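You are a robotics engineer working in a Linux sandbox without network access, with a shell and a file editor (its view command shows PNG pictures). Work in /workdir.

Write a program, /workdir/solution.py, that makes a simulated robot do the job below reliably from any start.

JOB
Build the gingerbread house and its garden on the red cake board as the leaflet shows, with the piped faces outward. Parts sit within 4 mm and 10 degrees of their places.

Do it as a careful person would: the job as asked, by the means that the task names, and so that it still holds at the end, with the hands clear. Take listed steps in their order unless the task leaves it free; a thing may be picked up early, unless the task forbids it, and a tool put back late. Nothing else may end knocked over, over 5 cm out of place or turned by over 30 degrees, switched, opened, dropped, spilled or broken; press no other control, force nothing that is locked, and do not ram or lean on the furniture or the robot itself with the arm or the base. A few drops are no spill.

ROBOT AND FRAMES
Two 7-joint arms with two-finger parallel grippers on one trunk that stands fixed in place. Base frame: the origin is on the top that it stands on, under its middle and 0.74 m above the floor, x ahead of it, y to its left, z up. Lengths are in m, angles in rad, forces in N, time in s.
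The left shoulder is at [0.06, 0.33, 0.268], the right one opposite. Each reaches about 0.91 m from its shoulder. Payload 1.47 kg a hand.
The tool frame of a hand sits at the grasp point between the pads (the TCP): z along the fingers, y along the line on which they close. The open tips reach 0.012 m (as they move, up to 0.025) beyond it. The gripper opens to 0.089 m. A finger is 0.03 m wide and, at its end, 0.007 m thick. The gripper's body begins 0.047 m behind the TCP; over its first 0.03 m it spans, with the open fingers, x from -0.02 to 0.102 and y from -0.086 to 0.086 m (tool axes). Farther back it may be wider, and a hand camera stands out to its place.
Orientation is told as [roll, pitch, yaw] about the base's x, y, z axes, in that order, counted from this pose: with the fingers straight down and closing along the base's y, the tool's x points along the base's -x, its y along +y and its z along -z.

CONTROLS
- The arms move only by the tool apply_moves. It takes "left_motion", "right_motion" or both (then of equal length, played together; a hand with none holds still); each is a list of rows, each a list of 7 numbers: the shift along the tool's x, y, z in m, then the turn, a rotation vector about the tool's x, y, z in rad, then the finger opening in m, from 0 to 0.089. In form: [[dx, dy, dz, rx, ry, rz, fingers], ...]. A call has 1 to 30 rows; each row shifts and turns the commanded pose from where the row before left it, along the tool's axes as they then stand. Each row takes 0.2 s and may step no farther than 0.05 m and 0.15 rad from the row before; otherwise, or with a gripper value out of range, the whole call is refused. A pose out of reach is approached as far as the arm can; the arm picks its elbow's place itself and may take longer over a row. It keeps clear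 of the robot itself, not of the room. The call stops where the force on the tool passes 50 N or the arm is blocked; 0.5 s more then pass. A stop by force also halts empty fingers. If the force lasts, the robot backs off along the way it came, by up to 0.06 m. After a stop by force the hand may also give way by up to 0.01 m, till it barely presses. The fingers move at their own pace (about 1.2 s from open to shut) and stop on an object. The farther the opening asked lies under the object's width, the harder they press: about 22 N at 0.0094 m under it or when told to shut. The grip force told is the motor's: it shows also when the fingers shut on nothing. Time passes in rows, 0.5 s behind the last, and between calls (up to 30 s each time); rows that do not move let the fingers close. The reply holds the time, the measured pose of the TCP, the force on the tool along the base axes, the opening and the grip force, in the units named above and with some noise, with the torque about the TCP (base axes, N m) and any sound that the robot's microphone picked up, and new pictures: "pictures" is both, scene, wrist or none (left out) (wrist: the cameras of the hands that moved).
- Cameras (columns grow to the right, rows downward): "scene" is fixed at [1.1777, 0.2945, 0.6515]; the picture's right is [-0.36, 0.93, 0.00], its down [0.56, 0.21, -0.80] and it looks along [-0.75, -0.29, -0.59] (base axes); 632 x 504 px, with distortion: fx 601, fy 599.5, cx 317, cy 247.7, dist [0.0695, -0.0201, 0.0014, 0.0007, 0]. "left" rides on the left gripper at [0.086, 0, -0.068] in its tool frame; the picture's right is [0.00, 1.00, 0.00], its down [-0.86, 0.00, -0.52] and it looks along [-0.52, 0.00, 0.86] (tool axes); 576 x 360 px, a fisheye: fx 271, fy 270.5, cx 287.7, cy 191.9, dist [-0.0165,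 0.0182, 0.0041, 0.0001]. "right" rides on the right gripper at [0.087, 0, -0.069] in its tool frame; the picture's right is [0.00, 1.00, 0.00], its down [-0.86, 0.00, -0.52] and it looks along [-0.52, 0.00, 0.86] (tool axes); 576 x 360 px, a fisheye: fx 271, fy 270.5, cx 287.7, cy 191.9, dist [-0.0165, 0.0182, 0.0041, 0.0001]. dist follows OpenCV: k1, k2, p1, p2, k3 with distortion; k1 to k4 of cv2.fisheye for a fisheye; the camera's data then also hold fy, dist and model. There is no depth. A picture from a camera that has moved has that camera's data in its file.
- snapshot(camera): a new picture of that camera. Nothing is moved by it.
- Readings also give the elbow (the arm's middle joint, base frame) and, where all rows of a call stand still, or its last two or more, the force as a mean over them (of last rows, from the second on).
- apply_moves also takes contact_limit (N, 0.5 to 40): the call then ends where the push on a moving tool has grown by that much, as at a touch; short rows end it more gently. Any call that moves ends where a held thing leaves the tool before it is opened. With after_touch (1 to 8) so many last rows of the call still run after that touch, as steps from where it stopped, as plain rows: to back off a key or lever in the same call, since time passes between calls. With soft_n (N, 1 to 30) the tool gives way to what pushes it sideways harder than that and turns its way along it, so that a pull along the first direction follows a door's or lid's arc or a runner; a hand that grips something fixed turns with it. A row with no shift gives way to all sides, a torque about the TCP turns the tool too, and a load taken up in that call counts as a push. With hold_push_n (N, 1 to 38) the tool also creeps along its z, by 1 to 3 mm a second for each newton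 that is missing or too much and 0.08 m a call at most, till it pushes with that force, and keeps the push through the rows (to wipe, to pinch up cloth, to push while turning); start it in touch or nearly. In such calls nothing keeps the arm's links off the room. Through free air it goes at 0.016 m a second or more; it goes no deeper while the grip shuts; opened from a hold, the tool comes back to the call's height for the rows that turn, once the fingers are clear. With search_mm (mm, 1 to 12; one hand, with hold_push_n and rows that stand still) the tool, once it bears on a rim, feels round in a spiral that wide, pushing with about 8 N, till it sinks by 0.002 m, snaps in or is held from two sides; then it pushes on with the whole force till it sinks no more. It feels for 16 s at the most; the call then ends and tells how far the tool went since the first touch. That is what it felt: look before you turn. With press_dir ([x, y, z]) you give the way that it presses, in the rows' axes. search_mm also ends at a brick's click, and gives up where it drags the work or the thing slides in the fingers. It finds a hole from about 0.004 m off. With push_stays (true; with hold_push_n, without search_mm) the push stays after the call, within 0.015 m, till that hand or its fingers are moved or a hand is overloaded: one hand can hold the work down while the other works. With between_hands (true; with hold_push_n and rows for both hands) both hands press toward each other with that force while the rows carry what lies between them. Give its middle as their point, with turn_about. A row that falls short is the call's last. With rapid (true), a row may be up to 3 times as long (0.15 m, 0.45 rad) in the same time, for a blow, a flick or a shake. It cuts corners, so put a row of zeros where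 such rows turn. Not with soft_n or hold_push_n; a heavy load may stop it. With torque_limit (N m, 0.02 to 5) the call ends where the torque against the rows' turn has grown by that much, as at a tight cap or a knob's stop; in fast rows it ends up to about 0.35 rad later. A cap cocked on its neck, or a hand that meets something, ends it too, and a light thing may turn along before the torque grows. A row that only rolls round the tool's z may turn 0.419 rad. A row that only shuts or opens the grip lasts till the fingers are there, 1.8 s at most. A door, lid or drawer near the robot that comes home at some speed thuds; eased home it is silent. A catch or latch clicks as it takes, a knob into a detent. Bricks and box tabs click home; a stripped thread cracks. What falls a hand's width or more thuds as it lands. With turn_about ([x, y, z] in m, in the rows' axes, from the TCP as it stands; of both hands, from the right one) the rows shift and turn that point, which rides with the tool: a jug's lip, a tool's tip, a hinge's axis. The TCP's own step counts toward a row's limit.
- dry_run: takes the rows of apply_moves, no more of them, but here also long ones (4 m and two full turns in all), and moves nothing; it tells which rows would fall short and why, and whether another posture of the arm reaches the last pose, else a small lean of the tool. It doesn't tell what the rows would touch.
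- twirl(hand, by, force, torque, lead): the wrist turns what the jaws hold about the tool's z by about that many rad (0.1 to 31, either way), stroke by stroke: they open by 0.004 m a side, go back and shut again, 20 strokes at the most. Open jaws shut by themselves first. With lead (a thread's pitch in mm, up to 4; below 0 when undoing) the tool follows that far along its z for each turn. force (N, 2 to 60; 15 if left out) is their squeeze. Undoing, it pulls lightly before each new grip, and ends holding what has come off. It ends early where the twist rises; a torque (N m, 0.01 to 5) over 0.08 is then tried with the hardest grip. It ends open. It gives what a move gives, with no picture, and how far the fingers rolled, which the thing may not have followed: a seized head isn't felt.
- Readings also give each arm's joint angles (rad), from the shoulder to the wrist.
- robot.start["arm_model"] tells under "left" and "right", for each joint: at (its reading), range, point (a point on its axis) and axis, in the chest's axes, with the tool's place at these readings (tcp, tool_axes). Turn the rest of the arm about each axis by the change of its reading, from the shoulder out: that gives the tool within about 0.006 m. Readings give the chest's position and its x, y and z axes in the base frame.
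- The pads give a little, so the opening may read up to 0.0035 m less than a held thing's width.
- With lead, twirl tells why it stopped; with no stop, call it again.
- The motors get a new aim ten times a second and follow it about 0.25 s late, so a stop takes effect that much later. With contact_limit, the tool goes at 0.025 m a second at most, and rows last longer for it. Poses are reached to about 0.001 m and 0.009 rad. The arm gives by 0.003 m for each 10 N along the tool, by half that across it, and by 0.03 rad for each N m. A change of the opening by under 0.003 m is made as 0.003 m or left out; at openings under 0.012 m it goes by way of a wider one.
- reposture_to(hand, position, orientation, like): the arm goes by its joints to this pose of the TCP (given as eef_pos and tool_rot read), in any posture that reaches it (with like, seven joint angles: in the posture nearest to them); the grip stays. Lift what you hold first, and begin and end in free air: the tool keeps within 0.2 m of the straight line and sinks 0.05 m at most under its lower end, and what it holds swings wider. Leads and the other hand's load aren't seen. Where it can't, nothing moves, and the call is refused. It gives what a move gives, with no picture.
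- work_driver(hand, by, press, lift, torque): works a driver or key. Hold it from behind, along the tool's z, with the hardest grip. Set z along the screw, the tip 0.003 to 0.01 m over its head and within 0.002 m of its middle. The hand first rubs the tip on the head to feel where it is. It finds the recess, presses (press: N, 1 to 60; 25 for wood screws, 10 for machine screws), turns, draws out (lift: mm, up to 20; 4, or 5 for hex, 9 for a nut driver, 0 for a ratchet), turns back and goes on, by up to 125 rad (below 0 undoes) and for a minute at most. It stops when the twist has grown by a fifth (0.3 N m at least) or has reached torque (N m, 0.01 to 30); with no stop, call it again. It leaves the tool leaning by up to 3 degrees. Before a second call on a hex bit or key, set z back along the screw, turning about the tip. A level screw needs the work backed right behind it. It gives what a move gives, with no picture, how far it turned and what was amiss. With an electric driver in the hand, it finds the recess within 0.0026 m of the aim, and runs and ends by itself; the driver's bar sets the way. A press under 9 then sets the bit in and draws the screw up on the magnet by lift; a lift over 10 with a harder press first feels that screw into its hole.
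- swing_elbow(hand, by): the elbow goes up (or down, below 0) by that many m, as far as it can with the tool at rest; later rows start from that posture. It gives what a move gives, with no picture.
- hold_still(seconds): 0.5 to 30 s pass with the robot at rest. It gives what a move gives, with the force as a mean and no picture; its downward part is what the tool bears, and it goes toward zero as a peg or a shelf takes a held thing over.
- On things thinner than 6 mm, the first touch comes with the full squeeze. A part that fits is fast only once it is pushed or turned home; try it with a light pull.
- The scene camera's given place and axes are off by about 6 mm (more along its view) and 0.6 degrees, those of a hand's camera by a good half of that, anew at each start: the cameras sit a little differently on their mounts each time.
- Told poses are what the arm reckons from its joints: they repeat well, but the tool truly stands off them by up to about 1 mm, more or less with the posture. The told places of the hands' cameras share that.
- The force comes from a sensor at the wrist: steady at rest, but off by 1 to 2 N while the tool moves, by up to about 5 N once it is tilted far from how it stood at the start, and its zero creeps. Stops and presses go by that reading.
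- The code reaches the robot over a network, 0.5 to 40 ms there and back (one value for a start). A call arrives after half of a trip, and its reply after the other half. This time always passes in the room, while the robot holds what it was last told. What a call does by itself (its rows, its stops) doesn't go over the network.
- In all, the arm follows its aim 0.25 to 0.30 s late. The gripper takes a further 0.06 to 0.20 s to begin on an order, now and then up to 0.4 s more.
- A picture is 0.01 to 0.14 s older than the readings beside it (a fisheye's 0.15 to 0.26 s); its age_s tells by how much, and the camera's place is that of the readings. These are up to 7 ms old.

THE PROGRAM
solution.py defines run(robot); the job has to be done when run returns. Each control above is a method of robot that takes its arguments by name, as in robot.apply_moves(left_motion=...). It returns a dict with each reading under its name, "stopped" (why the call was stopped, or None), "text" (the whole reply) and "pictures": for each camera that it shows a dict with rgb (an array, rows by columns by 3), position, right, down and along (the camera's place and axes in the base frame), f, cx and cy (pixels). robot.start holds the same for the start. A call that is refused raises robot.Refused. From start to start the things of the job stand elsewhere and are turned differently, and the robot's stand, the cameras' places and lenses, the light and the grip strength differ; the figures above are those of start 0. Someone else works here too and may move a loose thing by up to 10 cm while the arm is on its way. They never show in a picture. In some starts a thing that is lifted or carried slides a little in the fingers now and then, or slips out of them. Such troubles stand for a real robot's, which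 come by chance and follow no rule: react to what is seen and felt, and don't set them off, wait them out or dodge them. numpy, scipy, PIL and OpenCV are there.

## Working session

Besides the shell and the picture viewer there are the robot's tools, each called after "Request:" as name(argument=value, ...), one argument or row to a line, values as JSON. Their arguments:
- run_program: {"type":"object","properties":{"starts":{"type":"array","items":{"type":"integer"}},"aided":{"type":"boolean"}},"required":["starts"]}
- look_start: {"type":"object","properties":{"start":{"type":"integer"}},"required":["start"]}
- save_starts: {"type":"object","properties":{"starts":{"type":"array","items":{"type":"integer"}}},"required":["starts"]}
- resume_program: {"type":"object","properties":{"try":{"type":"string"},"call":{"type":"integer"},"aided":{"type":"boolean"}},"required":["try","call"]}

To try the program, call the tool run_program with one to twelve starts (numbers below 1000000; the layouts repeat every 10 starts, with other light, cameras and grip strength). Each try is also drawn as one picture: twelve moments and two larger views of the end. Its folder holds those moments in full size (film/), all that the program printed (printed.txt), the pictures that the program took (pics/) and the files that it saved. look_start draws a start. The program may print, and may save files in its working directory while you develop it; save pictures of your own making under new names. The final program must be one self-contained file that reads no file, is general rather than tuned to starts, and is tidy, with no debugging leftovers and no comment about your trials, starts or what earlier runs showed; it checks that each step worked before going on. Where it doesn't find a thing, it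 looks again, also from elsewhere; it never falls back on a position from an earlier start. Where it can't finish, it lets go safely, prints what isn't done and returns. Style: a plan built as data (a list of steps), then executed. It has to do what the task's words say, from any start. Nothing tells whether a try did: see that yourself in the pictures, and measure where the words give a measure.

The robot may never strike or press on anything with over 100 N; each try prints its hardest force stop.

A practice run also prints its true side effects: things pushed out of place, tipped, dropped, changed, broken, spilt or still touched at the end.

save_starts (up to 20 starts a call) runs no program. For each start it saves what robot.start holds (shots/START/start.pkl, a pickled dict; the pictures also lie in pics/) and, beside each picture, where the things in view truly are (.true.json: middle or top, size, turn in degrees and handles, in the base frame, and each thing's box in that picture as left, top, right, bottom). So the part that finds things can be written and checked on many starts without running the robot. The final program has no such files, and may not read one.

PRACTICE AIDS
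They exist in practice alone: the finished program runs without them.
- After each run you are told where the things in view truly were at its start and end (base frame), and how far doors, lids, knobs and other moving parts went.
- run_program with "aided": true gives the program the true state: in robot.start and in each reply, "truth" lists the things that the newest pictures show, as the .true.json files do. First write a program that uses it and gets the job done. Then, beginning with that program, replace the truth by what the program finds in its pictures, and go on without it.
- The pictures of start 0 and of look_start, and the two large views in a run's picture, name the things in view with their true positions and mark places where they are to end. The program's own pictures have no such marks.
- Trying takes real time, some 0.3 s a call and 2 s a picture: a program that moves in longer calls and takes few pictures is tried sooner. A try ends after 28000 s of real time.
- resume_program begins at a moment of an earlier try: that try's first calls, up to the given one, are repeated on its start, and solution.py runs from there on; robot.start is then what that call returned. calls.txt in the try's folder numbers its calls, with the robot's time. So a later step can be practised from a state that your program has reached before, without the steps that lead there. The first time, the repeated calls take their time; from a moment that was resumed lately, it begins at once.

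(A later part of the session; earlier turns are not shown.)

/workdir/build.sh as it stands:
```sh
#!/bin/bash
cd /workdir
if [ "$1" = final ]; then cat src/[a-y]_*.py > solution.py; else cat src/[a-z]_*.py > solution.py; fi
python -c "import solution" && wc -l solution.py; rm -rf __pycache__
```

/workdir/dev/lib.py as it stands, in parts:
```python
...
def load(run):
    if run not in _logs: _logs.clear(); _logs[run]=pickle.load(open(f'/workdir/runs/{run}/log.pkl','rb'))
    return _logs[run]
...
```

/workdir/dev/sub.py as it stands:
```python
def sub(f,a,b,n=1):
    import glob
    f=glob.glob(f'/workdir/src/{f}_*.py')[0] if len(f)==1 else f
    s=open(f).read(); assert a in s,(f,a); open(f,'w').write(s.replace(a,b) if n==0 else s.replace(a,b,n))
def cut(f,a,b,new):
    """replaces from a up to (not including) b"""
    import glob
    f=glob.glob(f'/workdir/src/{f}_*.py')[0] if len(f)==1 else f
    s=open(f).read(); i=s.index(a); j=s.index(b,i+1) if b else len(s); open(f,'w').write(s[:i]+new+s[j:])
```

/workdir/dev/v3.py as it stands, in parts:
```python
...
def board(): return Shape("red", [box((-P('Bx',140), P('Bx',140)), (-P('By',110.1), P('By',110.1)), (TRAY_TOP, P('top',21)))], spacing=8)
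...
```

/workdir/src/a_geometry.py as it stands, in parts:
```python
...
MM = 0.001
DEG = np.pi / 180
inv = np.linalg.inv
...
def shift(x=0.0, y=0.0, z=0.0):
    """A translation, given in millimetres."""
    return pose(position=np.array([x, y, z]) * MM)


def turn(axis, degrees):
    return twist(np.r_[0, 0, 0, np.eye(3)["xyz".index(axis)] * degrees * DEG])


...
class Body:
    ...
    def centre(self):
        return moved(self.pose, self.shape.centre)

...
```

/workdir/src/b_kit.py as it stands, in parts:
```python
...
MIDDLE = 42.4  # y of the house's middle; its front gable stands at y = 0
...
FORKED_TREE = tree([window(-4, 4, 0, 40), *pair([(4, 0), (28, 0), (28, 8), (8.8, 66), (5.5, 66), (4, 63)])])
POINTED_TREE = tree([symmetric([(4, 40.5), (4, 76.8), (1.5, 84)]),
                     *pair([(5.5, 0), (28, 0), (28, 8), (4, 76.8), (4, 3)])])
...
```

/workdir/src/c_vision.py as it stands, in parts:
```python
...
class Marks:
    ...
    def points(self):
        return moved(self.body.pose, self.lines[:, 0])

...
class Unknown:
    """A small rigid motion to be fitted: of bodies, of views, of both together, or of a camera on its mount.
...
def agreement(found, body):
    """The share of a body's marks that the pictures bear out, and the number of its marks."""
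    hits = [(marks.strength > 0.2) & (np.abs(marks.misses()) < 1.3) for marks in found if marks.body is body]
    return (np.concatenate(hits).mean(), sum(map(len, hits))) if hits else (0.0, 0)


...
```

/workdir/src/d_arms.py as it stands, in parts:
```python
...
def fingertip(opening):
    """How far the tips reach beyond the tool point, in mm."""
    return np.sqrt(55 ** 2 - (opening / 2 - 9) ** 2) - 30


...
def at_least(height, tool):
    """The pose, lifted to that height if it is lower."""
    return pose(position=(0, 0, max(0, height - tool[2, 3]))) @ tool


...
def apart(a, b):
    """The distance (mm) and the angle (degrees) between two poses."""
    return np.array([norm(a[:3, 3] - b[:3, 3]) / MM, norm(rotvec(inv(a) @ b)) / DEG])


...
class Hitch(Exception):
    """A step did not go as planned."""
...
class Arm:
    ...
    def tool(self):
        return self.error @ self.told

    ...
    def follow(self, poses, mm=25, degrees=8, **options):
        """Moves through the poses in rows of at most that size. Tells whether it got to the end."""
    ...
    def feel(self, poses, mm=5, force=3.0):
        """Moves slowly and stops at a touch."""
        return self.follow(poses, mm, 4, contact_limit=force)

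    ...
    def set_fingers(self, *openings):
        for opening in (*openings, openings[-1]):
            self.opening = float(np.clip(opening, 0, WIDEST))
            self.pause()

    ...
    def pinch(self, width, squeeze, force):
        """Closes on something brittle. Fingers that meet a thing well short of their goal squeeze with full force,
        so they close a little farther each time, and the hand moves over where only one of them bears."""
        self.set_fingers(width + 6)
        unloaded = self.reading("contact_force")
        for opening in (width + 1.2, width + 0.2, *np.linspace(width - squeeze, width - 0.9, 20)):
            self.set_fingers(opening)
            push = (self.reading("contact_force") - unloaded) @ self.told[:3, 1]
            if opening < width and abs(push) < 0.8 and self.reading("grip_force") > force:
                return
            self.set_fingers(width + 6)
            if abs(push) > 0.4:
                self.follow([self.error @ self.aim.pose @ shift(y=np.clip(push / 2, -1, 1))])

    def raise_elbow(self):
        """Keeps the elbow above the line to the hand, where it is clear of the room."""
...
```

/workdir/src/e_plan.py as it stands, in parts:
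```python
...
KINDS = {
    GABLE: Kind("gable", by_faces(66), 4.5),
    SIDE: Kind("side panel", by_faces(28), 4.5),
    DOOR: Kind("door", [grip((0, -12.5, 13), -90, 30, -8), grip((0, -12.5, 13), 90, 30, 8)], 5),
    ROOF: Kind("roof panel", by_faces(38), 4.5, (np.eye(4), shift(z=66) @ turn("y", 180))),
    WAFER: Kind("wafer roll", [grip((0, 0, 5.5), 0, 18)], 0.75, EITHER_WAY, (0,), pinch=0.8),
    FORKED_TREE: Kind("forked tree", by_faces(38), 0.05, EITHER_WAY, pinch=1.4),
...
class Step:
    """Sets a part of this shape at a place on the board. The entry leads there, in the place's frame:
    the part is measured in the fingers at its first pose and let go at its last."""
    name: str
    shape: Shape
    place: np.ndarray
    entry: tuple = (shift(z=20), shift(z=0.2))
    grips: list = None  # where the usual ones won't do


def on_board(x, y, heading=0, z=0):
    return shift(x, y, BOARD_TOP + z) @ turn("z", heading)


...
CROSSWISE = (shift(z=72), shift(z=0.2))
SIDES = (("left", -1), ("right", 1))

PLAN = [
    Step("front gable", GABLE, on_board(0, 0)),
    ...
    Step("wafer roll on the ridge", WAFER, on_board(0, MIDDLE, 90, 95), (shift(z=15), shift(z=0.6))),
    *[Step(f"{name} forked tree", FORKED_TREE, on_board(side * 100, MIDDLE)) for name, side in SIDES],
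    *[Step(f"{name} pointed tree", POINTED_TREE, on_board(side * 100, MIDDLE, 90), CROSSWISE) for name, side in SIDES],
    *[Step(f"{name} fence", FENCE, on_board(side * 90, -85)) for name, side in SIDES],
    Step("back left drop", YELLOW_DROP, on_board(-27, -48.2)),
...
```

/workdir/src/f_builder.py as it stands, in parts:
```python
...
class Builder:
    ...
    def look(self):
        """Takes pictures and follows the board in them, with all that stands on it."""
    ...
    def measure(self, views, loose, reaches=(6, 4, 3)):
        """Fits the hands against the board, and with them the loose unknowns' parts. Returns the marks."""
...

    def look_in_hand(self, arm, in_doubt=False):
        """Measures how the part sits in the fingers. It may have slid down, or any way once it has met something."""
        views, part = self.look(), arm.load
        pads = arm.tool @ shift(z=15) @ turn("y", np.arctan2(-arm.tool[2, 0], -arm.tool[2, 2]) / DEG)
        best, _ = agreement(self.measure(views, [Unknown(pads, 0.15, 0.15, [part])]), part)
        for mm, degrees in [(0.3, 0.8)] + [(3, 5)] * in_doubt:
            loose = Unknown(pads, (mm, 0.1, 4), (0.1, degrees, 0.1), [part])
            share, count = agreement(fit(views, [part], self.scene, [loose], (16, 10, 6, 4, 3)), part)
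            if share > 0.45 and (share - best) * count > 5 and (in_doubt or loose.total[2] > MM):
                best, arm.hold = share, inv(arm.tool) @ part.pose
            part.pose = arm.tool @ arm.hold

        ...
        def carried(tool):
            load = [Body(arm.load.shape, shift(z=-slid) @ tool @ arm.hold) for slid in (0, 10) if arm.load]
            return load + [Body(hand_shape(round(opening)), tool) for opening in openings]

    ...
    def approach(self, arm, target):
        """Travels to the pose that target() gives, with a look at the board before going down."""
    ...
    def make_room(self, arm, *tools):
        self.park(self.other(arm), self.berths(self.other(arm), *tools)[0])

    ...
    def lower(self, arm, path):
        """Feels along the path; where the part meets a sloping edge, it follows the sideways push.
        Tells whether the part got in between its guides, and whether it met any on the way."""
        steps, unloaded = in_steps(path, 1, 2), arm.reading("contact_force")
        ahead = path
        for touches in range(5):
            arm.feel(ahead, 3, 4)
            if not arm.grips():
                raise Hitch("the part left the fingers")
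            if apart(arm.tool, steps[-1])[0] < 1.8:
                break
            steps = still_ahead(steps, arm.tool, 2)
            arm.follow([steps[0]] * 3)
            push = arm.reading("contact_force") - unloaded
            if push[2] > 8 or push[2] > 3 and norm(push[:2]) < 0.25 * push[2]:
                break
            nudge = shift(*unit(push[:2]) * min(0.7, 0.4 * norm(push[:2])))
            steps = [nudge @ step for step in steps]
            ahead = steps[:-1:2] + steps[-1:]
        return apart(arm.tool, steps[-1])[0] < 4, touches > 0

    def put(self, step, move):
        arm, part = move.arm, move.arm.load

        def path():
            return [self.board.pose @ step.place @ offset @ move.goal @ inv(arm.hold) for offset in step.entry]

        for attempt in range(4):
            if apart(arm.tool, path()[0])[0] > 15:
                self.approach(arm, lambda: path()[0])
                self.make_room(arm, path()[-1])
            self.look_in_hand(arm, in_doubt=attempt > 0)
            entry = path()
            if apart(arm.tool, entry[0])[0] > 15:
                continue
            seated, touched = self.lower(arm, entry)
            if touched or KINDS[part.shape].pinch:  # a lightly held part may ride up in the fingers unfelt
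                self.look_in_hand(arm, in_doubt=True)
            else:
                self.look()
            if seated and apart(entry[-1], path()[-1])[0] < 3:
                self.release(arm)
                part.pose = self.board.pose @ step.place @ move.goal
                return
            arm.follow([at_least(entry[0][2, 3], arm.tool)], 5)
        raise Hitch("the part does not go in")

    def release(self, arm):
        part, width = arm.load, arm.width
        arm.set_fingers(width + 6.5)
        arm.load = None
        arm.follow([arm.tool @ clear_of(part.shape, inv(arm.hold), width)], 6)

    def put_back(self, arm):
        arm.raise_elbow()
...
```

```bash
cd /workdir && W=170 ./lg 028_start70 'STEP left pointed' | head -90
```

```text
[283 525.5] STEP left pointed tree
[284 534.3] r 30 [-965.9 -392. 198.1] F [ 0.4 -0.3 -0.1] w 88.7 0.0 
[285 535.2] r 2 [-1024.1 -355.2 200. ] F [ 0.1 -0.1 -0.8] w 88.7 0.1 
[286 536.4] swing r 0 [-1024.9 -354.5 200.6] F [ 0.2 -0.1 -0.3] w 88.7 0.1 
[287 537.8] repos r 0 [-1025.6 -354.5 201. ] F [ 0.1 -0.1 -0.6] w 88.7 0.2 
[288 537.8] move left [ 0. 0. 92.2 180. -0. -0. ] [ 0. 0. 0. -0. -0. -180.]
[289 542.6] l 19 [-293.7 -88.1 132.8] F [ 1. -0.6 0.1] w 20.7 0.0 
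[290 543.3] l 1 c3 [-295.2 -86.5 133.7] F [ 0.2 -0.2 0.1] w 20.7 0.0 
[291 544.1] fit 0.2 s [-0.5 0. 0.2] [0. 0. 0.] [ 0. -0. -0.] [-1. -0.2 -0.1 -0.5 -0.2 -0.5] | white:0.00/0,0.00/0,0.96/586 point:0.93/122,0.00/0,0.63/51
[292 546.5] l 8 c3 [-295.2 -89. 101.5] F [ 0.3 -0.3 0.3] w 20.7 0.0 
[293 547.7] l 1 [-295.2 -89. 101.4] F [ 0.3 -0.1 0.2] w 12.7 0.0 
[294 548.4] l 1 [-295.2 -89. 101.5] F [ 0.3 -0.1 0.3] w 12.7 0.0 
[295 549.4] l 1 [-295.2 -89. 101.4] F [ 0.2 -0.2 0.4] w 8.0 0.1 
[296 550.1] l 1 [-295.2 -89. 101.4] F [ 0.4 -0.3 0.1] w 8.0 0.0 
[297 551.0] l 1 [-295.2 -89. 101.4] F [ 0.4 -0.2 0.3] w 13.1 0.0 
[298 551.8] l 1 [-295.2 -89. 101.4] F [ 0.4 -0.1 0.1] w 13.1 0.0 
[299 552.7] l 1 [-295.2 -88.9 102.5] F [ 0.3 -0.1 0.1] w 7.2 1.3 
[300 553.5] l 1 [-295.2 -88.9 102.5] F [ 0.1 -0.1 0.4] w 7.2 1.4 
[301 554.4] l 1 [-295.2 -88.9 102.4] F [ 0.4 -0.1 0. ] w 12.7 0.1 
[302 555.2] l 1 [-295.2 -88.9 102.4] F [ 0.4 -0.1 0.2] w 12.7 0.0 
[303 556.1] l 1 [-295.2 -88.8 102.4] F [ 0.4 -0.1 0.1] w 7.6 0.0 
[304 556.9] l 1 [-295.2 -88.8 102.4] F [ 0.5 -0.1 0.2] w 7.6 0.0 
[305 557.9] l 1 [-295.2 -88.8 102.3] F [ 0.2 -0.1 0.2] w 12.7 0.0 
[306 558.6] l 1 [-295.2 -88.8 102.3] F [ 0.4 -0.1 0.1] w 12.7 0.1 
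[307 559.5] l 1 [-295.2 -88.8 102.3] F [ 0.3 -0.1 0.1] w 7.6 0.0 
[308 560.3] l 1 [-295.2 -88.8 102.3] F [ 0.2 -0.1 0.2] w 7.6 0.1 
[309 561.2] l 1 [-295.2 -88.8 102.2] F [ 0.4 -0.1 0.1] w 12.7 0.0 
[310 562.0] l 1 [-295.2 -88.8 102.2] F [0.4 0.1 0.2] w 12.7 0.1 
[311 562.9] l 1 [-295.2 -88.8 102.2] F [ 0.3 -0.1 0.3] w 7.6 0.1 
[312 563.7] l 1 [-295.2 -88.8 102.2] F [0.1 0. 0.1] w 7.6 0.1 
[313 564.6] l 1 [-295.2 -88.8 102.1] F [0.1 0. 0.3] w 12.3 0.0 
[314 565.4] l 1 [-295.2 -88.8 102.1] F [ 0.2 -0.1 0.1] w 12.3 0.0 
[315 566.3] l 1 [-295.2 -88.8 102.1] F [ 0.3 -0.3 0.1] w 7.2 0.1 
[316 567.1] l 1 [-295.2 -88.8 102.1] F [ 0.4 -0.1 0.2] w 7.2 0.0 
[317 568.0] l 1 [-295.2 -88.8 102. ] F [ 0.4 -0.1 0.3] w 13.1 0.0 
[318 568.8] l 1 [-295.2 -88.8 102. ] F [ 0.4 -0.1 0. ] w 13.1 0.0 
[319 569.7] l 1 [-295.2 -88.8 102. ] F [ 0.4 -0.1 0.1] w 7.2 2.1 
[320 570.5] l 1 [-295.2 -88.8 102. ] F [ 0.4 -0.1 0.3] w 7.2 2.4 
[321 571.6] l 3 [-295.3 -88.8 116.2] F [ 0.2 -0.4 0. ] w 7.2 2.3 
[322 576.1] l 18 [-99.7 42.7 200.3] F [0.1 0. 0. ] w 7.2 2.0 
[323 577.2] l 3 c3 [-100. 42.4 184.9] F [ 0.2 -0.1 0.2] w 7.2 1.9 
[324 583.8] r 30 [-222.2 -250.3 154.7] F [ 0. -0.3 -0.4] w 88.7 0.1 
[325 584.8] r 2 [-189.5 -195.1 150.2] F [-0.9 -0.4 -0.7] w 88.7 0.1 
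[326 586.8] repos r 0 [-188.9 -195.2 150.3] F [-0.1 -0.4 -0.3] w 88.7 0.1 
[327 587.5] fit 0.4 s [ 0.2 -0.2 0.2] [-0.5 -0.2 -0.1] [0.2 0.1 0.1] [-0. 0.5 0.1 -0.3 -0. 0. ] | white:0.85/435,0.93/471,0.95/349 point:0.91/45,0.64/69,0.80/56
[327 587.5] wide [-0. 0.1 0.2 -0.1 0.1 0. ] 0.77/172
[328 592.2] l 25 c4 [-99.7 41.6 145.8] F [ 0.4 -0.1 -0.1] w 6.8 1.6 TOUCH row 17 
[329 593.4] l 3 [-99.3 44. 144.3] F [ 0.4 0. -0.1] w 6.8 2.1 
[330 597.1] l 16 c4 [-99.9 43.5 114.1] F [ 0.2 -0.4 0. ] w 7.2 1.7 
[331 597.9] fit 0.4 s [ 0.4 -0.3 0.5] [-0.7 -0.2 -0.1] [0.1 0.1 0.1] [ 0. 0.1 0. -0.2 0. 0. ] | white:0.84/299,0.92/465,0.95/353 point:0.61/33,0.20/20,0.29/7
[331 597.9] wide [-0.1 0. -7.1 -0.1 -0.9 0. ] 0.72/57
[331 597.9] wide [ 2.7 0.1 -2.3 -0.1 -1.9 0. ] 0.63/67
[332 602.4] l 15 [-99.9 43.4 186. ] F [ 0.3 -0.1 -0.3] w 7.2 1.9 
[333 603.1] fit 0.4 s [ 0.2 -0.3 0.4] [-0.6 -0.3 -0.1] [0.2 0.1 0.1] [ 0. 0. 0. -0.1 -0. -0. ] | white:0.84/434,0.93/469,0.94/351 point:0.88/57,0.65/65,0.69/55
[333 603.1] wide [ 0. -0. 0.1 -0. -0.1 -0. ] 0.73/177
[333 603.1] wide [ 0.3 -0. -0.1 -0. -0.3 -0. ] 0.72/178
[334 610.0] l 27 c4 [-99. 41.8 113. ] F [0.3 0. 0.7] w 6.8 1.5 TOUCH row 27 
[335 611.1] l 3 [-99.2 42.4 113.2] F [ 1.6 -0.1 3.8] w 6.8 1.5 
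[336 612.4] l 3 c4 [-99.4 42.6 113.2] F [ 0.4 -0.1 0.8] w 6.8 1.8 TOUCH row 3 
[337 613.5] l 3 [-99.3 42.6 113.1] F [0.4 0. 7.1] w 7.2 1.8 
[338 614.3] fit 0.4 s [ 0.3 -0.3 0.6] [-0.6 -0.2 -0.1] [0.1 0. 0.1] [-0. -0.1 0. -0. -0. -0. ] | white:0.85/305,0.93/465,0.95/351 point:0.66/35,0.62/16,0.57/7
[338 614.3] wide [-0.1 -0.1 0.7 0. -1.1 -0. ] 0.73/60
[338 614.3] wide [ 3.5 -0. -3. 0. -2.5 0. ] 0.66/74
[339 618.5] l 14 [-99.3 43.6 175.7] F [ 0.4 -0.2 0. ] w 7.2 1.8 
[340 619.3] fit 0.5 s [ 0.4 -0.2 0.4] [-0.7 -0.4 -0.1] [0. 0.1 0.1] [ 0. 0.1 -0. -0.1 0.1 -0.1] | white:0.83/425,0.94/470,0.94/345 point:0.82/50,0.67/61,0.67/54
[340 619.3] wide [ 0. 0. -0.6 -0. 0.6 -0. ] 0.75/166
[340 619.3] wide [-0.1 0. 0. -0. 0.3 -0. ] 0.74/167
[341 625.8] l 25 c4 [-98.8 44. 112.8] F [ 0.4 -0.1 0.6] w 6.8 2.3 TOUCH row 25 
[342 627.0] l 3 [-99.2 43.2 113.2] F [1.4 0.4 4.1] w 6.8 1.3 
[343 628.2] l 3 c4 [-99.4 43.4 113. ] F [ 0.6 -0.3 0.6] w 7.2 1.7 TOUCH row 3 
[344 629.3] l 3 [-99.5 42.6 113.1] F [1.1 0.6 7.1] w 7.2 1.1 
[345 630.1] fit 0.4 s [ 0.4 -0.3 0.6] [-0.7 -0.2 -0.1] [0.1 0.1 0.1] [ 0. -0.1 0. -0. -0. 0. ] | white:0.87/317,0.93/466,0.95/350 point:0.59/37,0.56/16,0.00/7
[345 630.1] wide [-0.1 -0. 0.5 0. -1.1 -0. ] 0.62/58
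[345 630.1] wide [ 1.5 -0. -1.2 0. -1.4 -0. ] 0.67/64
[346 634.3] l 14 [-100. 43.8 176.4] F [ 0.3 -0.4 -0.2] w 6.8 2.3 
[347 635.1] fit 0.4 s [ 0.4 -0.2 0.4] [-0.6 -0.3 -0.1] [0.1 0.1 0.2] [ 0. -0.1 -0.1 0.1 0.1 -0. ] | white:0.82/435,0.93/469,0.94/350 point:0.74/43,0.65/63,0.69/54
[347 635.1] wide [ 0. 0. -0.6 0. 0.5 -0. ] 0.73/157
[347 635.1] wide [-0.2 0. 0. 0. 0.3 0. ] 0.72/158
[348 641.5] l 25 c4 [-99.1 43.7 113.2] F [ 0.2 -0.2 0.6] w 6.8 1.5 TOUCH row 25 
[349 642.6] l 3 [-99.1 43. 113.3] F [0.8 0.4 4.3] w 6.8 2.1 
[350 643.4] fit 0.4 s [ 0.5 -0.3 0.4] [-0.8 -0.1 -0.1] [0.1 0.3 0.2] [-0. -0. 0. -0. -0. 0.] | white:0.83/321,0.93/466,0.95/352 point:0.81/32,0.62/16,0.38/8
[350 643.4] wide [-0.1 -0. 0.3 -0. -0.7 -0. ] 0.68/57
[350 643.4] wide [-0.3 -0. 0.5 -0. -0.7 -0. ] 0.68/57
[351 647.6] l 14 [-99.6 43.6 176.6] F [ 0.4 -0.1 -0.3] w 7.2 1.8 
[351 647.6] HITCH in put the part does not go in
[367 680.6] STEP left pointed tree
[368 681.4] locate 0.1 s 0.805 [-300.9 -88.4 10.6 0.2 0.2 1. ]
[369 688.3] r 30 [-965. -393. 196.8] F [ 0.1 -0.1 -0.5] w 88.7 0.0 
[370 689.2] r 2 [-1025.7 -355.1 200.7] F [ 0. -0.1 -0.3] w 88.7 0.1 
[371 690.5] swing r 0 [-1025.6 -354.8 200.9] F [ 0. -0.3 -0.1] w 88.7 0.0 
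```

```bash
cd /workdir && W=150 ./lg 028_start74 'STEP wafer' | awk 'NR>8' | head -70
```

```text
[184 395.2] r 1 [ 0.1 -163.9 39.2] F [ 0.1 -0.1 -0.4] w 18.9 0.0 
[185 396.0] r 1 [ 0.1 -163.9 39.3] F [ 0.1 -0.1 -0.3] w 18.9 0.0 
[186 397.0] r 1 [ 0. -163.8 40.5] F [ 0.3 -0.1 -0.5] w 24.1 0.0 
[187 397.8] r 1 [ -0. -163.8 40.4] F [ 0.2 -0.1 -0.5] w 24.1 0.0 
[188 399.0] r 1 [ 0. -163.7 40.4] F [ 0.4 -0.1 -0.4] w 18.1 0.1 
[189 399.8] r 1 [ 0. -163.7 40.4] F [ 0.2 0.2 -0.4] w 18.1 0.3 
[190 400.8] r 1 [ -0.5 -164.5 40.1] F [ 0.3 -0.3 -0.3] w 24.1 0.0 
[191 401.6] r 1 [ -0.5 -164.5 40.1] F [ 0.4 0.1 -0.5] w 24.1 0.1 
[192 402.4] r 1 [ -0.5 -164.5 40.1] F [ 0.3 -0.1 -0.7] w 24.1 0.1 
[193 403.4] r 1 [ -0.5 -164.2 40.1] F [ 0.3 0.3 -0.4] w 17.0 0.9 
[194 404.1] r 1 [ -0.5 -164.2 40.1] F [ 0.1 -0. -0.4] w 17.0 0.6 
[195 405.2] r 1 [ -0.5 -164.2 40. ] F [ 0.1 -0.1 -0.4] w 24.1 0.0 
[196 405.9] r 1 [ -0.5 -164.2 40. ] F [ 0.2 -0.1 -0.5] w 24.1 0.1 
[197 406.9] r 1 [ -0.5 -164.2 39.9] F [ 0.2 -0.1 -0.7] w 17.0 1.0 
[198 407.8] r 1 [ -0.5 -164.2 40. ] F [-0.1 -0.1 -0.5] w 17.8 0.4 
[199 408.7] r 1 [ -0.4 -164.1 40. ] F [ 0.1 -0.1 -0.3] w 24.4 0.0 
[200 409.5] r 1 [ -0.5 -164.2 39.9] F [ 0.1 -0.2 -0.7] w 24.4 0.1 
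[201 410.7] r 1 [ -0.4 -164. 39.9] F [-0.1 0.4 -0.4] w 17.8 0.4 
[202 411.5] r 1 [ -0.5 -164. 40. ] F [ 0. 0.3 -0.3] w 17.8 0.4 
[203 412.5] r 1 [ -0.5 -164. 39.9] F [-0.1 -0.1 -0.5] w 23.7 0.1 
[204 413.3] r 1 [ -0.4 -164. 39.9] F [ 0.1 -0.1 -0.5] w 23.7 0.0 
[205 414.1] r 1 [ -0.5 -164. 39.9] F [-0. -0. -0.5] w 23.7 0.1 
[206 415.1] r 1 [ -0.4 -164. 39.9] F [ 0. 0.1 -0.6] w 17.8 0.2 
[207 415.9] r 1 [ -0.4 -164. 39.9] F [-0.1 -0.1 -0.5] w 17.8 0.2 
[208 416.9] r 1 [ -0.4 -164. 39.8] F [-0.2 -0.2 -0.5] w 23.7 0.0 
[209 417.7] r 1 [ -0.4 -164. 39.9] F [-0.1 -0.3 -0.4] w 23.7 0.1 
[210 418.7] r 1 [ -0.4 -164. 39.8] F [-0.1 0.1 -0.5] w 17.0 0.4 
[211 419.5] r 1 [ -0.4 -164. 39.8] F [-0.1 -0.2 -0.2] w 17.0 0.8 
[212 420.7] r 1 [ -0.4 -164. 39.8] F [-0.1 -0.4 -0.6] w 24.1 0.1 
[213 421.5] r 1 [ -0.4 -164. 39.8] F [-0.4 -0.2 -0.6] w 24.1 0.0 
[214 422.5] r 1 [ -0.4 -164. 39.8] F [-0. -0. -0.3] w 17.0 0.2 
[215 423.3] r 1 [ -0.4 -164. 39.8] F [ 0.1 0.1 -0.6] w 17.0 0.1 
[216 424.5] r 1 [ -0.4 -164. 39.8] F [-0.3 -0.1 -0.4] w 24.4 0.0 
[217 425.3] r 1 [ -0.4 -164. 39.8] F [ 0.1 -0.1 -0.6] w 24.4 0.0 
[218 426.5] r 1 [ -0.4 -164. 39.7] F [-0.1 0.1 -0.6] w 17.8 0.1 
[219 427.3] r 1 [ -0.4 -164. 39.7] F [-0.3 0.3 -0.7] w 17.8 0.8 
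[220 428.3] r 1 [ -0.4 -164. 39.7] F [-0.2 0.1 -0.7] w 24.4 0.0 
[221 429.1] r 1 [ -0.4 -164. 39.7] F [-0.1 0.3 -0.5] w 24.4 0.0 
[222 429.9] r 1 [ -0.4 -164. 39.7] F [-0.2 -0.1 -0.4] w 24.4 0.1 
[223 431.1] r 1 [ -0.5 -163.8 39.5] F [-0.4 0. -0.4] w 17.8 0.4 
[224 431.9] r 1 [ -0.5 -163.8 39.5] F [-0.1 0.4 -0.7] w 17.8 0.5 
[225 432.9] r 1 [ -0.5 -163.8 39.4] F [-0.1 0.3 -0.6] w 23.7 0.2 
[226 433.7] r 1 [ -0.5 -163.8 39.4] F [-0.4 -0.3 -0.6] w 23.7 0.0 
[227 434.5] r 1 [ 0.3 -163. 39.5] F [-0.4 -0.1 -0.4] w 23.7 0.0 
[228 435.5] r 1 [ -0.3 -163.1 39.8] F [ 0.2 -0.9 -0.2] w 17.0 1.2 
[229 436.3] r 1 [ -0.3 -163.1 39.8] F [ 0.1 -1.1 -0.2] w 16.6 0.4 
[230 437.5] r 1 [ -0.4 -163. 39.7] F [-0.1 0.2 -0.4] w 24.1 0.0 
[231 438.3] r 1 [ -0.4 -163. 39.7] F [-0.1 -0.1 -0.6] w 24.1 0.0 
[232 439.1] r 1 [ -0.3 -163.1 39.7] F [-0.2 0.4 -0.4] w 24.1 0.1 
[233 440.3] r 1 [ -0.4 -163.1 39.8] F [-0.4 -0.4 -0.2] w 17.0 0.2 
[234 441.1] r 1 [ -0.4 -163.1 39.8] F [-0.1 -0.4 -0.2] w 17.0 0.5 
[235 442.1] r 1 [ -0.4 -163.1 39.7] F [ 0. 0.1 -0.8] w 24.1 0.0 
[236 442.9] r 1 [ -0.4 -163.1 39.7] F [ 0. 0.1 -0.4] w 24.1 0.2 
[237 444.1] r 1 [ -0.3 -163.2 39.7] F [-0.2 -0.2 -0.5] w 17.0 0.1 
[238 444.9] r 1 [ -0.3 -163.2 39.7] F [-0.1 -0.1 -0.5] w 17.0 0.6 
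[239 446.1] r 1 [ -0.3 -163.2 39.7] F [-0.3 0. -0.6] w 24.4 0.1 
[240 446.9] r 1 [ -0.3 -163.2 39.7] F [-0.1 0.1 -0.4] w 24.4 0.0 
[241 448.1] r 1 [ -0.4 -163.3 39.7] F [-0.3 -0.1 -0.5] w 17.8 0.5 
[242 448.9] r 1 [ -0.4 -163.3 39.7] F [-0.1 -0.3 -0.4] w 17.8 0.3 
[243 449.9] r 1 [ -0.3 -163.2 39.6] F [-0.2 0.2 -0.3] w 24.4 0.0 
[244 450.7] r 1 [ -0.3 -163.2 39.6] F [-0.4 0.4 -0.3] w 24.4 0.0 
[245 451.7] r 1 [ -0.3 -163.3 39.7] F [-0.1 0. -0.4] w 17.8 0.6 
[246 452.5] r 1 [ -0.3 -163.3 39.7] F [-0.1 0. -0.3] w 17.8 0.1 
[247 453.7] r 1 [ -0.3 -163.3 39.6] F [-0.5 0.1 -0.4] w 23.7 0.0 
[248 454.5] r 1 [ -0.3 -163.3 39.6] F [-0.3 0.1 -0.4] w 23.7 0.1 
[249 455.7] r 1 [ -0.3 -163.3 39.7] F [-0.3 0. -0.3] w 17.8 0.2 
[250 456.5] r 1 [ -0.3 -163.3 39.6] F [-0.2 -0.2 -0.5] w 17.8 0.1 
[251 457.7] r 1 [ -0.3 -163.3 39.6] F [-0.3 0. -0.6] w 23.7 0.0 
[252 458.5] r 1 [ -0.3 -163.3 39.6] F [-0.1 -0.1 -0.6] w 23.7 0.1 
[253 459.5] r 1 [ -0.3 -163.4 39.6] F [-0.4 0.1 -0.2] w 17.8 0.2 
```

```bash
cd /workdir/dev && cat lib.py | head -40; ls ../runs | awk -F_ '{print $1}' | uniq -c | tail -12; W=150 ../lg 028_start74 'STEP wafer' 'PLACED wafer' | awk 'NR>78' | awk '{print $1,$(NF-1),$NF}' | tr '\n' ';' | cut -c1-2500
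```

```text
import glob,pickle,json,time,sys,os
os.environ['OMP_NUM_THREADS']='1';os.environ['OPENBLAS_NUM_THREADS']='1'
for f in sorted(glob.glob('/workdir/src/[a-y]_*.py')): exec(compile(open(f).read(),f,'exec'))
np.set_printoptions(precision=2,suppress=True,linewidth=170)
def six(M): return np.r_[M[:3,3]/MM,rotvec(M)/DEG].round(2)
def draw(view,found,sc=2,crop=None):
    im=cv2.resize(np.clip(view.raw,0,255).astype(np.uint8)[...,::-1],None,fx=sc,fy=sc,interpolation=cv2.INTER_CUBIC)
    for m in found:
        if m.view is not view: continue
        px=view.project(m.points); ms=m.misses()
        for p,q,s,e in zip(px,m.found,m.strength,ms):
            a=tuple(((p+.5)*sc-.5).round().astype(int).tolist());b=tuple(((q+.5)*sc-.5).round().astype(int).tolist())
            c=(0,255,0) if s>.2 and abs(e)<1.3 else (255,0,255) if s>.2 else (255,120,0)
            cv2.circle(im,a,1,c,-1)
            if s>.2: cv2.line(im,a,b,c)
    if crop is not None: im=im[crop[1]*sc:crop[3]*sc,crop[0]*sc:crop[2]*sc]
    return im[::-1,::-1].copy() if view.fisheye else im
def sheet(ims,cols,out='/workdir/v/a.png'):
    H=max(i.shape[0] for i in ims);W=max(i.shape[1] for i in ims)
    rows=-(-len(ims)//cols);M=np.zeros((rows*H,cols*W,3),np.uint8)
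    for k,i in enumerate(ims): M[k//cols*H:k//cols*H+i.shape[0],k%cols*W:k%cols*W+i.shape[1]]=i
    cv2.imwrite(out,M)
def truth_board(th):
    nom=np.array([[0,0],[-235,105],[235,105],[-235,40],[235,40],[-205,-25],[205,-25],[-340,40],[-305,-25],[-295,-90],[-200,-90],[305,-25],[295,-90],[200,-90],[0,-165],[-190,-155]])/1000
    tr=np.array([t['centre'][:2] for t in th]); a=(nom-nom.mean(0))@[1,1j]; b=(tr-tr.mean(0))@[1,1j]
    R=turn('z',np.angle((b*a.conj()).sum())/DEG)
    return pose(R[:3,:3],[*(tr.mean(0)-R[:2,:2]@nom.mean(0)),0])
class Replay:
    class Refused(Exception): pass
    def __init__(s,start,reply): s.start=start; s.reply=reply
    def apply_moves(s,**k): return s.reply
_logs={}
def load(run):
    if run not in _logs: _logs.clear(); _logs[run]=pickle.load(open(f'/workdir/runs/{run}/log.pkl','rb'))
    return _logs[run]
def restore(run,n):
    """A builder in the state of photograph call n."""
    start,log=load(run); c,a,r=log[n-1]; st=a['state']
    b=Builder(Replay({**start,**r},r))
    b.board.pose=b.guides.pose=st['board']; b.tray.pose=b.racks.pose=st['tray']
     12 018
      1 019
      4 020
      2 021
      6 022
      6 023
      8 024
      8 025
      4 026
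      3 027
      8 028
      2 029
[254 17.8 0.2;[255 23.7 0.1;[256 23.7 0.0;[257 17.0 0.8;[258 17.0 0.2;[259 24.1 0.0;[260 24.1 0.0;[261 24.1 0.1;[262 17.0 0.3;[263 17.0 0.4;[264 24.1 0.0;[265 24.1 0.1;[266 24.1 0.1;[267 17.0 0.7;[268 17.0 0.5;[269 24.4 0.1;[270 24.4 0.2;[271 24.4 0.1;[272 17.8 0.0;[273 17.0 0.7;[274 24.4 0.2;[275 24.4 0.1;[276 24.4 0.1;[277 17.8 0.6;[278 17.8 0.1;[279 24.4 0.0;[280 24.4 0.0;[281 24.4 0.2;[282 24.4 0.1;[283 24.4 0.0;[284 24.4 0.0;[285 24.4 0.0;[286 24.4 0.0;[287 24.4 0.1;[288 24.4 0.1;[288 the part;[289 32.6 0.1;[290 32.6 0.0;[291 32.6 0.0;[292 88.4 0.0;[293 88.8 0.0;[294 88.8 0.0;[295 88.8 0.1;[296 88.8 0.0;[296 the ridge;[297 0. -0.1];[298 88.8 0.1;[299 0. ];[299 0. ];[300 88.8 0.1;[301 0. 0.];[302 31.4 0.1;[303 31.4 0.1;[304 white:0.82/508,0.95/392,0.98/447 wafer:0.93/41,0.94/;[305 31.4 0.0;[306 23.7 0.1;[307 23.7 0.1;[308 19.6 0.1;[309 19.6 0.0;[310 23.7 0.2;[311 23.7 0.1;[312 18.5 0.0;[313 18.5 0.0;[314 23.7 0.0;[315 23.7 0.0;[316 17.8 0.1;[317 17.8 0.0;[318 23.7 0.0;[319 23.7 0.1;[320 18.1 0.1;[321 18.1 0.4;[322 23.7 0.1;[323 23.7 0.0;[324 17.0 0.6;[325 17.0 0.8;[326 24.1 0.0;[327 24.1 0.2;[328 17.0 0.4;[329 17.0 1.2;[330 17.0 0.9;[331 17.0 0.6;[333 17.0 0.4;[334 white:0.81/508,0.71/185,0.97/631 wafer:0.71/56,0.71/21,;[334 ] 0.78/91;[335 17.0 0.5;[336 white:0.81/507,0.65/174,0.97/631 wafer:0.70/30,0.60/15,1;[336 ] 0.73/48;[336 ] 0.71/48;[337 23.3 0.0;[338 23.3 0.0;[339 23.3 0.1;[340 88.8 0.0;[341 88.8 0.1;[342 white:0.80/507,0.95/489,0.98/630 gable:0.90/21,;[342 white:0.83/499,0.95/490,0.98/630 gable:0.86/21,0.88/;[342 roo:0.81/72/0.3/1 waf;[342 the ridge;
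```

```bash
cd /workdir/dev && cat > wf.py <<'E'
from lib import *
for d in sorted(glob.glob('/workdir/runs/02[4-8]_*')):
    run=os.path.basename(d)
    try: start,log=load(run)
    except Exception as e: continue
    out=[]; carried=[]
    for c,a,r in log:
        if c!='apply_moves' or isinstance(r,str): continue
        for h in('left','right'):
            if h+'_motion' in a:
                o=a[h+'_motion'][-1][6]/MM
                if 16.9<o<17.3: (carried if len(a[h+'_motion'])>1 else out).append(r[h+'_grip_force'])
    if out: print(run,len(out),np.round(out[:10],1),'carried',np.round(carried[:8],1))
E
python wf.py
```

```text
026_start37 60 [0.2 0.4 0.6 0.1 0.5 1.  0.6 1.1 1.2 1.3] carried []
026_start44 60 [0.2 0.7 0.7 0.7 1.1 0.5 0.  0.  0.4 1. ] carried []
026_start53 60 [0.7 0.3 0.3 0.5 0.9 0.8 0.3 0.4 0.7 0.8] carried []
026_start65 60 [0.5 1.2 1.5 1.1 0.9 0.4 0.4 0.3 0.6 0.3] carried []
027_start37 73 [6.  5.9 5.2 5.1 4.8 5.4 5.5 6.2 5.6 5.3] carried []
027_start44 62 [6.1 6.3 5.7 5.4 6.1 6.3 6.2 5.8 6.2 5.7] carried []
027_start65 64 [5.3 5.6 5.1 5.3 4.8 4.7 5.7 7.3 6.  5.8] carried []
028_start60 13 [0.3 0.  0.2 0.1 0.4 0.  0.4 0.1 0.3 0.9] carried [0.1 0.4 0.7 0.5]
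028_start61 9 [0.1 0.2 1.  0.4 1.1 1.  0.6 0.5 1.5] carried [0.6 1.1 0.9 1. ]
028_start64 23 [0.7 0.2 0.7 0.7 0.3 0.5 1.4 0.7 0.4 0.4] carried [0.6 0.6 0.9 0.1]
028_start65 23 [0.3 0.2 0.3 0.7 1.  0.7 0.6 0.3 0.1 0.2] carried [0.4 0.6 0.8 1. ]
028_start70 9 [0.6 0.2 0.2 0.1 0.5 1.2 1.  0.5 0.3] carried [0.4 0.3 0.9 0.7]
028_start74 51 [0.9 0.6 1.  0.4 0.4 0.4 0.2 0.2 0.4 0.8] carried [0.9 0.6 0.4 0.5]
028_start75 17 [0.6 0.4 0.4 0.4 0.4 0.1 0.5 0.3 0.8 0.8] carried [0.5 0.9 0.8 0.4]
028_start78 29 [0.7 0.8 0.3 0.  0.8 0.2 0.9 0.4 0.2 0.4] carried [1.2 1.1 1.1 0.7]
```

```bash
cd /workdir/dev && cat > ed.py <<'E'
from sub import *
sub('d','''                self.follow([self.error @ self.aim.pose @ shift(y=np.clip(push / 2, -1, 1))])
''','''                self.follow([self.error @ self.aim.pose @ shift(y=np.clip(push / 2, -1, 1))])
        self.set_fingers(width - 0.9)
''')
sub('e','pinch=0.8','pinch=0.6')
sub('e','''    grips: list = None  # where the usual ones won't do
''','''    grips: list = None  # where the usual ones won't do
    onto: "Step" = None  # the step whose part this one slides down on
''')
sub('e','''SIDES = (("left", -1), ("right", 1))
''','''SIDES = (("left", -1), ("right", 1))
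FORKS = {name: Step(f"{name} forked tree", FORKED_TREE, on_board(side * 100, MIDDLE)) for name, side in SIDES}
''')
cut('e','''    *[Step(f"{name} forked tree", FORKED_TREE, on_board(side * 100, MIDDLE)) for name, side in SIDES],''','''    *[Step(f"{name} fence"''','''    *FORKS.values(),
    *[Step(f"{name} pointed tree", POINTED_TREE, fork.place @ turn("z", 90), CROSSWISE, onto=fork)
      for name, fork in FORKS.items()],
''')
cut('f','    def look_in_hand','        for mm, degrees in [(0.3','''    def look_in_hand(self, arm, mate=None, in_doubt=False):
        """Measures how the part sits in the fingers, and how its mate stands if it is to slide onto one.
        It may have slid down, or any way once it has met something."""
        views, part = self.look(), arm.load
        pads = arm.tool @ shift(z=15) @ turn("y", np.arctan2(-arm.tool[2, 0], -arm.tool[2, 2]) / DEG)
        unknowns = [Unknown(pads, 0.15, 0.15, [part])]
        if mate:
            unknowns = [Unknown(pads, (0.5, 0.15, 0.3), (0.15, 1.5, 0.15), [part]),
                        Unknown(mate.pose, (0.5, 0.5, 0), (0.7, 0, 0.3), [mate])]
        best, _ = agreement(self.measure(views, unknowns), part)
''')
cut('f','    def put(self','    def release','''    def put(self, step, move):
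        """Sets the part at its place. One that has a mate slides the last bit by itself, for the fingers
        cannot go lower than the mate's top."""
        arm, part, mate = move.arm, move.arm.load, self.placed.get(step.onto)
        lowest, slack = (mate.points[:, 2].max() + (fingertip(arm.width) + 1.5) * MM, 16) if mate else (0, 3)

        def path():
            place = self.board.pose @ step.place
            if mate:
                place[:2, 3] = mate.centre[:2]
            return [place @ offset @ move.goal @ inv(arm.hold) for offset in step.entry]

        for attempt in range(4):
            if apart(arm.tool, path()[0])[0] > 15:
                self.approach(arm, lambda: path()[0])
                self.make_room(arm, path()[-1])
            self.look_in_hand(arm, mate, in_doubt=attempt > 0)
            entry = [at_least(lowest, tool) for tool in path()]
            if apart(arm.tool, entry[0])[0] > 15:
                continue
            seated, touched = self.lower(arm, entry)
            if touched or KINDS[part.shape].pinch:  # a lightly held part may ride up in the fingers unfelt
                self.look_in_hand(arm, in_doubt=True)
            else:
                self.look()
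            if seated and apart(entry[-1], path()[-1])[0] < slack:
                self.release(arm)
                part.pose = self.board.pose @ step.place @ move.goal
                return
            arm.follow([at_least(entry[0][2, 3], arm.tool)], 5)
        raise Hitch("the part does not go in")

''')
sub('f','''            arm.feel(ahead, 3, 4)
''','''            arm.feel(ahead, 3, 2.5 if KINDS[arm.load.shape].pinch else 4)
''')
E
python ed.py && cd .. && ./build.sh && grep -l leant runs/02[4-9]*/log.txt; Q=1 ./lr 028_start60 0 700 | grep -E '^[0-9]+ (swing |repos )?l ' | sed 's/ F .*//' | awk '{print}' | awk 'NR==1||$0!=p{k=$0; sub(/^[0-9]+ /,"",k); sub(/.* q /,"",k); if(k!=pk) print; pk=k}' | head -100
```

```text
1517 solution.py
runs/024_start50/log.txt
runs/024_start54/log.txt
runs/025_start60/log.txt
runs/025_start61/log.txt
runs/028_start65/log.txt
runs/028_start74/log.txt
runs/029_start65/log.txt
runs/029_start74/log.txt
2 l 30 [245.1 53.6 301.6] q [0.6 0.8 -1.2 1.1 0.9 2. 0.4]
3 l 1 [249.9 50.4 300.5] q [0.6 0.8 -1.2 1.1 0.9 2. 0.5]
4 swing l 0 [250.1 50.6 300.] q [0.3 0.6 -0.6 1.1 0.6 1.8 0.7]
5 repos l 0 [250.2 50.5 299.8] q [-0.2 0.5 0.2 1.2 0.2 1.7 0.8]
9 l 7 [129.9 20.8 135.8] q [0.1 0.2 0.2 2.1 -0.1 0.9 1.3]
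11 l 11 [59.9 -80.5 133.9] q [0.1 0.4 0.4 1.8 -0.2 1. 0.2]
13 l 13 [-79.7 -49.1 134.6] q [0.1 0.3 0.7 2. -0.2 0.9 -0.9]
15 l 11 [-59.5 71.1 134.8] q [-0.2 -0.2 0.8 2.5 0.2 0.8 -2.6]
17 l 30 [238.2 47.2 169.3] q [-0.3 0.5 0.3 1.5 0.1 1.4 0.7]
18 l 1 [249.5 49.7 169.6] q [-0.3 0.5 0.3 1.5 0.1 1.4 0.8]
53 l 4 [235.9 105.8 144.6] q [-0.2 0.2 0.2 2.1 -0. 0.9 0.8]
56 l 10 c3 [234.1 104.8 100.8] q [-0.2 0.2 0.2 2.1 -0.1 0.8 0.8]
58 l 1 [234. 104.9 100.5] q [-0.2 0.3 0.2 2.1 -0.1 0.8 0.8]
59 l 3 [234.6 104.4 114.6] q [-0.2 0.2 0.2 2.1 -0.1 0.8 0.8]
60 l 29 [-0.1 85.7 198.] q [0.1 -0.3 0.3 2.4 0.1 1. -2.]
62 l 14 c3 [-0.5 85.6 131.9] q [0.1 -0.2 0.4 2.5 0.1 0.8 -1.9]
64 l 8 c4 [-0.3 85.4 112.7] q [0.1 -0.1 0.4 2.5 0.1 0.7 -2.]
68 l 8 [-0.9 85.8 156.7] q [0.1 -0.2 0.3 2.5 0.1 0.9 -2.]
69 l 25 [249.1 49.6 170.4] q [-0.1 0.5 -0. 1.5 0.3 1.4 0.7]
93 l 25 [204.5 -24.9 100.5] q [-0.2 0.5 0.5 1.8 -0.3 0.9 -2.]
96 l 9 c3 [204. -24.8 62.8] q [-0.2 0.6 0.5 1.8 -0.3 0.8 -2.]
99 l 3 [203.3 -24.8 76.8] q [-0.2 0.6 0.5 1.8 -0.3 0.9 -2.]
100 l 24 [46.4 42.8 184.7] q [-0.1 -0.1 0.5 2.2 0. 1. 0.1]
102 l 8 c3 [46.9 42.4 144.3] q [-0. 0. 0.5 2.3 -0. 0.8 0.1]
104 l 30 c4 [48.8 41.8 91.8] q [-0.1 0.1 0.5 2.3 -0.1 0.7 -0.3]
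106 l 8 c4 [45. 42.1 74.8] q [-0.1 0.2 0.5 2.4 -0.1 0.6 -0.3]
110 l 7 [45.2 42.3 110.4] q [-0.1 0.1 0.5 2.3 -0.1 0.7 -0.4]
111 l 15 [249.8 50. 168.9] q [-0.2 0.5 0.2 1.5 0.2 1.4 0.8]
114 l 20 [-340.4 19.6 128.] q [0.6 0.3 0.7 2. -0.2 1. 0.6]
116 l 8 c3 [-341. 18.6 92.5] q [0.6 0.4 0.7 2. -0.2 0.9 0.6]
118 l 11 c3 [-340.9 25.4 47.3] q [0.6 0.5 0.7 2.1 -0.3 0.8 0.7]
121 l 3 [-341.2 24.8 62.] q [0.6 0.4 0.7 2.1 -0.3 0.9 0.7]
122 l 22 [-0.3 -33.3 133.3] q [0.1 0.3 0.5 1.9 -0.2 1.1 -0.1]
124 l 11 c3 [0.7 -33. 80.5] q [0.1 0.4 0.5 2. -0.3 1. -0.]
126 l 11 c4 [-0.5 -23.4 59.5] q [0.1 0.4 0.5 2. -0.3 0.9 -0.]
130 l 8 [-0.8 -30.3 104.7] q [0.1 0.4 0.5 2. -0.2 1. -0.1]
131 l 16 [250.5 49.7 169.5] q [-0.2 0.5 0.2 1.5 0.2 1.4 0.8]
134 l 26 [235.1 40.3 115.] q [-0.5 0.4 0.6 1.9 -0.3 0.9 -2.1]
137 l 10 c3 [234.9 39.1 72.5] q [-0.5 0.5 0.6 1.9 -0.4 0.8 -2.]
141 l 19 [7.9 41.5 157.7] q [0.1 0.1 0.8 2.4 -1.1 1.3 0.8]
143 l 6 c3 [9. 41.7 129.] q [0.1 0.2 0.8 2.4 -1.2 1.3 0.9]
145 l 7 c4 [8. 42.9 116.1] q [0.1 0.3 0.8 2.3 -1.2 1.3 1.]
148 l 1 [8. 42.7 116.2] q [0.1 0.3 0.8 2.4 -1.2 1.3 1.]
149 l 8 [-26.5 42.2 141.2] q [0.2 0.2 0.9 2.3 -1.1 1.4 0.9]
150 l 20 [251.5 49.3 176.8] q [-0.4 0.5 0.4 1.5 0.1 1.4 0.8]
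152 repos l 0 [251.5 50.1 169.4] q [-0.2 0.5 0.2 1.5 0.2 1.4 0.8]
155 l 16 [-234.7 41.8 162.9] q [0.4 -0.1 0.6 2.3 0.1 0.9 1.8]
157 l 10 c3 [-234.9 39.8 114.9] q [0.4 0. 0.6 2.4 -0. 0.7 1.9]
159 l 7 c3 [-235.7 40.1 87.] q [0.4 0.1 0.6 2.4 -0.1 0.7 1.9]
163 l 19 [-7.3 43.5 172.2] q [0.1 0.2 0.1 2. 0.6 1.4 -0.8]
165 l 5 c3 [-7.4 42.1 150.4] q [0.1 0.2 0.1 2.1 0.6 1.4 -0.9]
167 l 7 c4 [-6.5 42.6 138.] q [0.1 0.3 0.1 2.1 0.6 1.3 -0.9]
171 l 5 [12.7 42.2 159.] q [0.1 0.3 0.1 2. 0.6 1.4 -0.9]
172 l 15 [250.8 49.6 171.1] q [0.1 0.5 -0.2 1.5 0.4 1.4 0.6]
226 l 19 [-304.2 -25. 176.5] q [1. 0.2 0.2 2. -0. 1. 2.]
228 l 13 c3 [-304.6 -26. 114.4] q [1. 0.3 0.2 2. -0.1 0.8 2.]
230 l 10 c3 [-304.7 -24.5 72.4] q [1. 0.3 0.2 2.1 -0.1 0.7 2.]
239 l 1 [-304.7 -24.3 72.3] q [1. 0.4 0.2 2.1 -0.1 0.7 2.]
240 l 1 [-304.7 -24.3 72.3] q [1. 0.3 0.2 2.1 -0.1 0.7 2.]
241 l 1 [-304.7 -24.3 72.3] q [1. 0.4 0.2 2.1 -0.1 0.7 2.]
243 l 3 [-304.4 -23.9 86.3] q [1. 0.3 0.2 2.1 -0.1 0.8 2.]
244 l 13 [-99.9 42.8 121.8] q [0.7 -0.1 0. 2.4 0. 0.8 1.5]
246 l 4 c3 [-99.7 42.2 104.7] q [0.7 -0. 0. 2.4 0. 0.7 1.5]
251 l 8 c4 [-100. 43.1 85.] q [0.7 0. 0. 2.5 -0. 0.6 1.5]
255 l 8 [-100.1 43.3 128.3] q [0.7 -0.1 0. 2.4 0. 0.8 1.5]
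256 l 13 [250.1 50. 176.8] q [0.1 0.5 -0.3 1.5 0.4 1.5 0.6]
257 l 2 c3 [250. 50.7 170.7] q [0.1 0.5 -0.3 1.5 0.4 1.4 0.6]
260 l 5 [305.2 -24.7 114.6] q [0.3 0.7 -0.3 1.4 0.3 1.1 0.7]
263 l 10 c3 [305.3 -24.3 72.8] q [0.3 0.8 -0.3 1.4 0.3 1. 0.7]
277 l 3 [305.8 -24.3 87.4] q [0.3 0.7 -0.3 1.4 0.3 1. 0.7]
278 l 13 [99.1 42.9 123.7] q [0.6 0.1 -0.3 2.2 0. 0.8 1.]
280 l 4 c3 [99.8 42.4 105.1] q [0.6 0.2 -0.3 2.2 0.1 0.8 1.]
282 l 8 c4 [99.8 42.4 87.3] q [0.6 0.2 -0.3 2.3 0.1 0.7 1.]
286 l 7 [99.2 42.4 127.7] q [0.6 0.1 -0.3 2.2 0. 0.8 1.1]
287 l 6 [250.8 49.9 170.1] q [0.2 0.5 -0.4 1.5 0.5 1.5 0.6]
288 repos l 0 [250.7 49.3 170.4] q [-0.2 0.5 0.2 1.5 0.2 1.4 0.8]
295 l 19 [-295.7 -88.3 135.9] q [0.8 0.4 0.4 1.8 -0.2 1. 2.]
298 l 8 c3 [-295. -88.7 101.7] q [0.8 0.5 0.3 1.8 -0.2 0.9 2.]
311 l 3 [-295.1 -88.2 115.1] q [0.8 0.4 0.3 1.8 -0.2 0.9 2.]
312 l 18 [-99.5 43.4 210.7] q [0.5 -0.2 0.2 2.3 0.1 1. -0.1]
319 l 25 c4 [-101.1 42.6 113.7] q [0.5 -0. 0.3 2.4 0. 0.7 -0.1]
323 l 6 [-101.1 42.8 145.2] q [0.5 -0.1 0.3 2.4 0. 0.8 -0.1]
324 l 16 [250.3 49.4 180.4] q [0. 0.5 -0.1 1.5 0.3 1.4 0.7]
328 l 6 [282. -89. 132.5] q [0.4 0.7 -0.3 1.4 -0.1 0.9 1.]
345 l 17 [98.5 49.4 213.2] q [0.3 -0.2 -0.1 2.4 0.2 0.7 -0.7]
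347 l 6 c3 [99.1 49.5 188.2] q [0.3 -0.1 -0.1 2.4 0.2 0.7 -0.7]
349 l 25 c4 [99.2 49.7 116.2] q [0.4 -0. -0.1 2.5 0.3 0.4 -0.8]
351 l 1 [99.1 49.4 116.1] q [0.4 0. -0.1 2.5 0.3 0.4 -0.8]
353 l 5 [99.4 57.2 142.6] q [0.3 -0.1 -0.1 2.5 0.2 0.5 -0.7]
354 l 15 [249.6 48.4 170.] q [0.1 0.5 -0.3 1.5 0.4 1.4 0.6]
376 l 15 [200.7 -89.5 78.7] q [0.3 0.7 -0. 1.5 0. 1. -0.5]
379 l 9 c3 [200.3 -90. 41.] q [0.3 0.7 -0. 1.5 0. 0.9 -0.6]
383 l 8 [88.8 -85.1 92.2] q [0.4 0.5 -0. 1.8 0. 0.9 -0.4]
385 l 4 c3 [89.3 -85.2 73.1] q [0.4 0.5 -0. 1.8 0. 0.8 -0.4]
387 l 8 c4 [88.8 -84.8 54.] q [0.4 0.6 -0. 1.8 0. 0.8 -0.4]
391 l 7 [88.8 -84.6 91.9] q [0.4 0.5 -0. 1.8 0. 0.9 -0.4]
392 l 15 [249.7 49.8 169.9] q [0.1 0.5 -0.3 1.5 0.4 1.4 0.6]
456 l 11 [237.6 -140.3 70.] q [0.5 0.7 -0.3 1.8 0.1 0.2 0.3]
459 l 7 c3 [246.4 -151.5 44.7] q [0.5 0.8 -0.3 1.7 0.1 0.2 0.3]
463 l 16 [22.3 -88.1 117.8] q [1.5 0.6 -0.9 2. -0.1 0.8 1.5]
```

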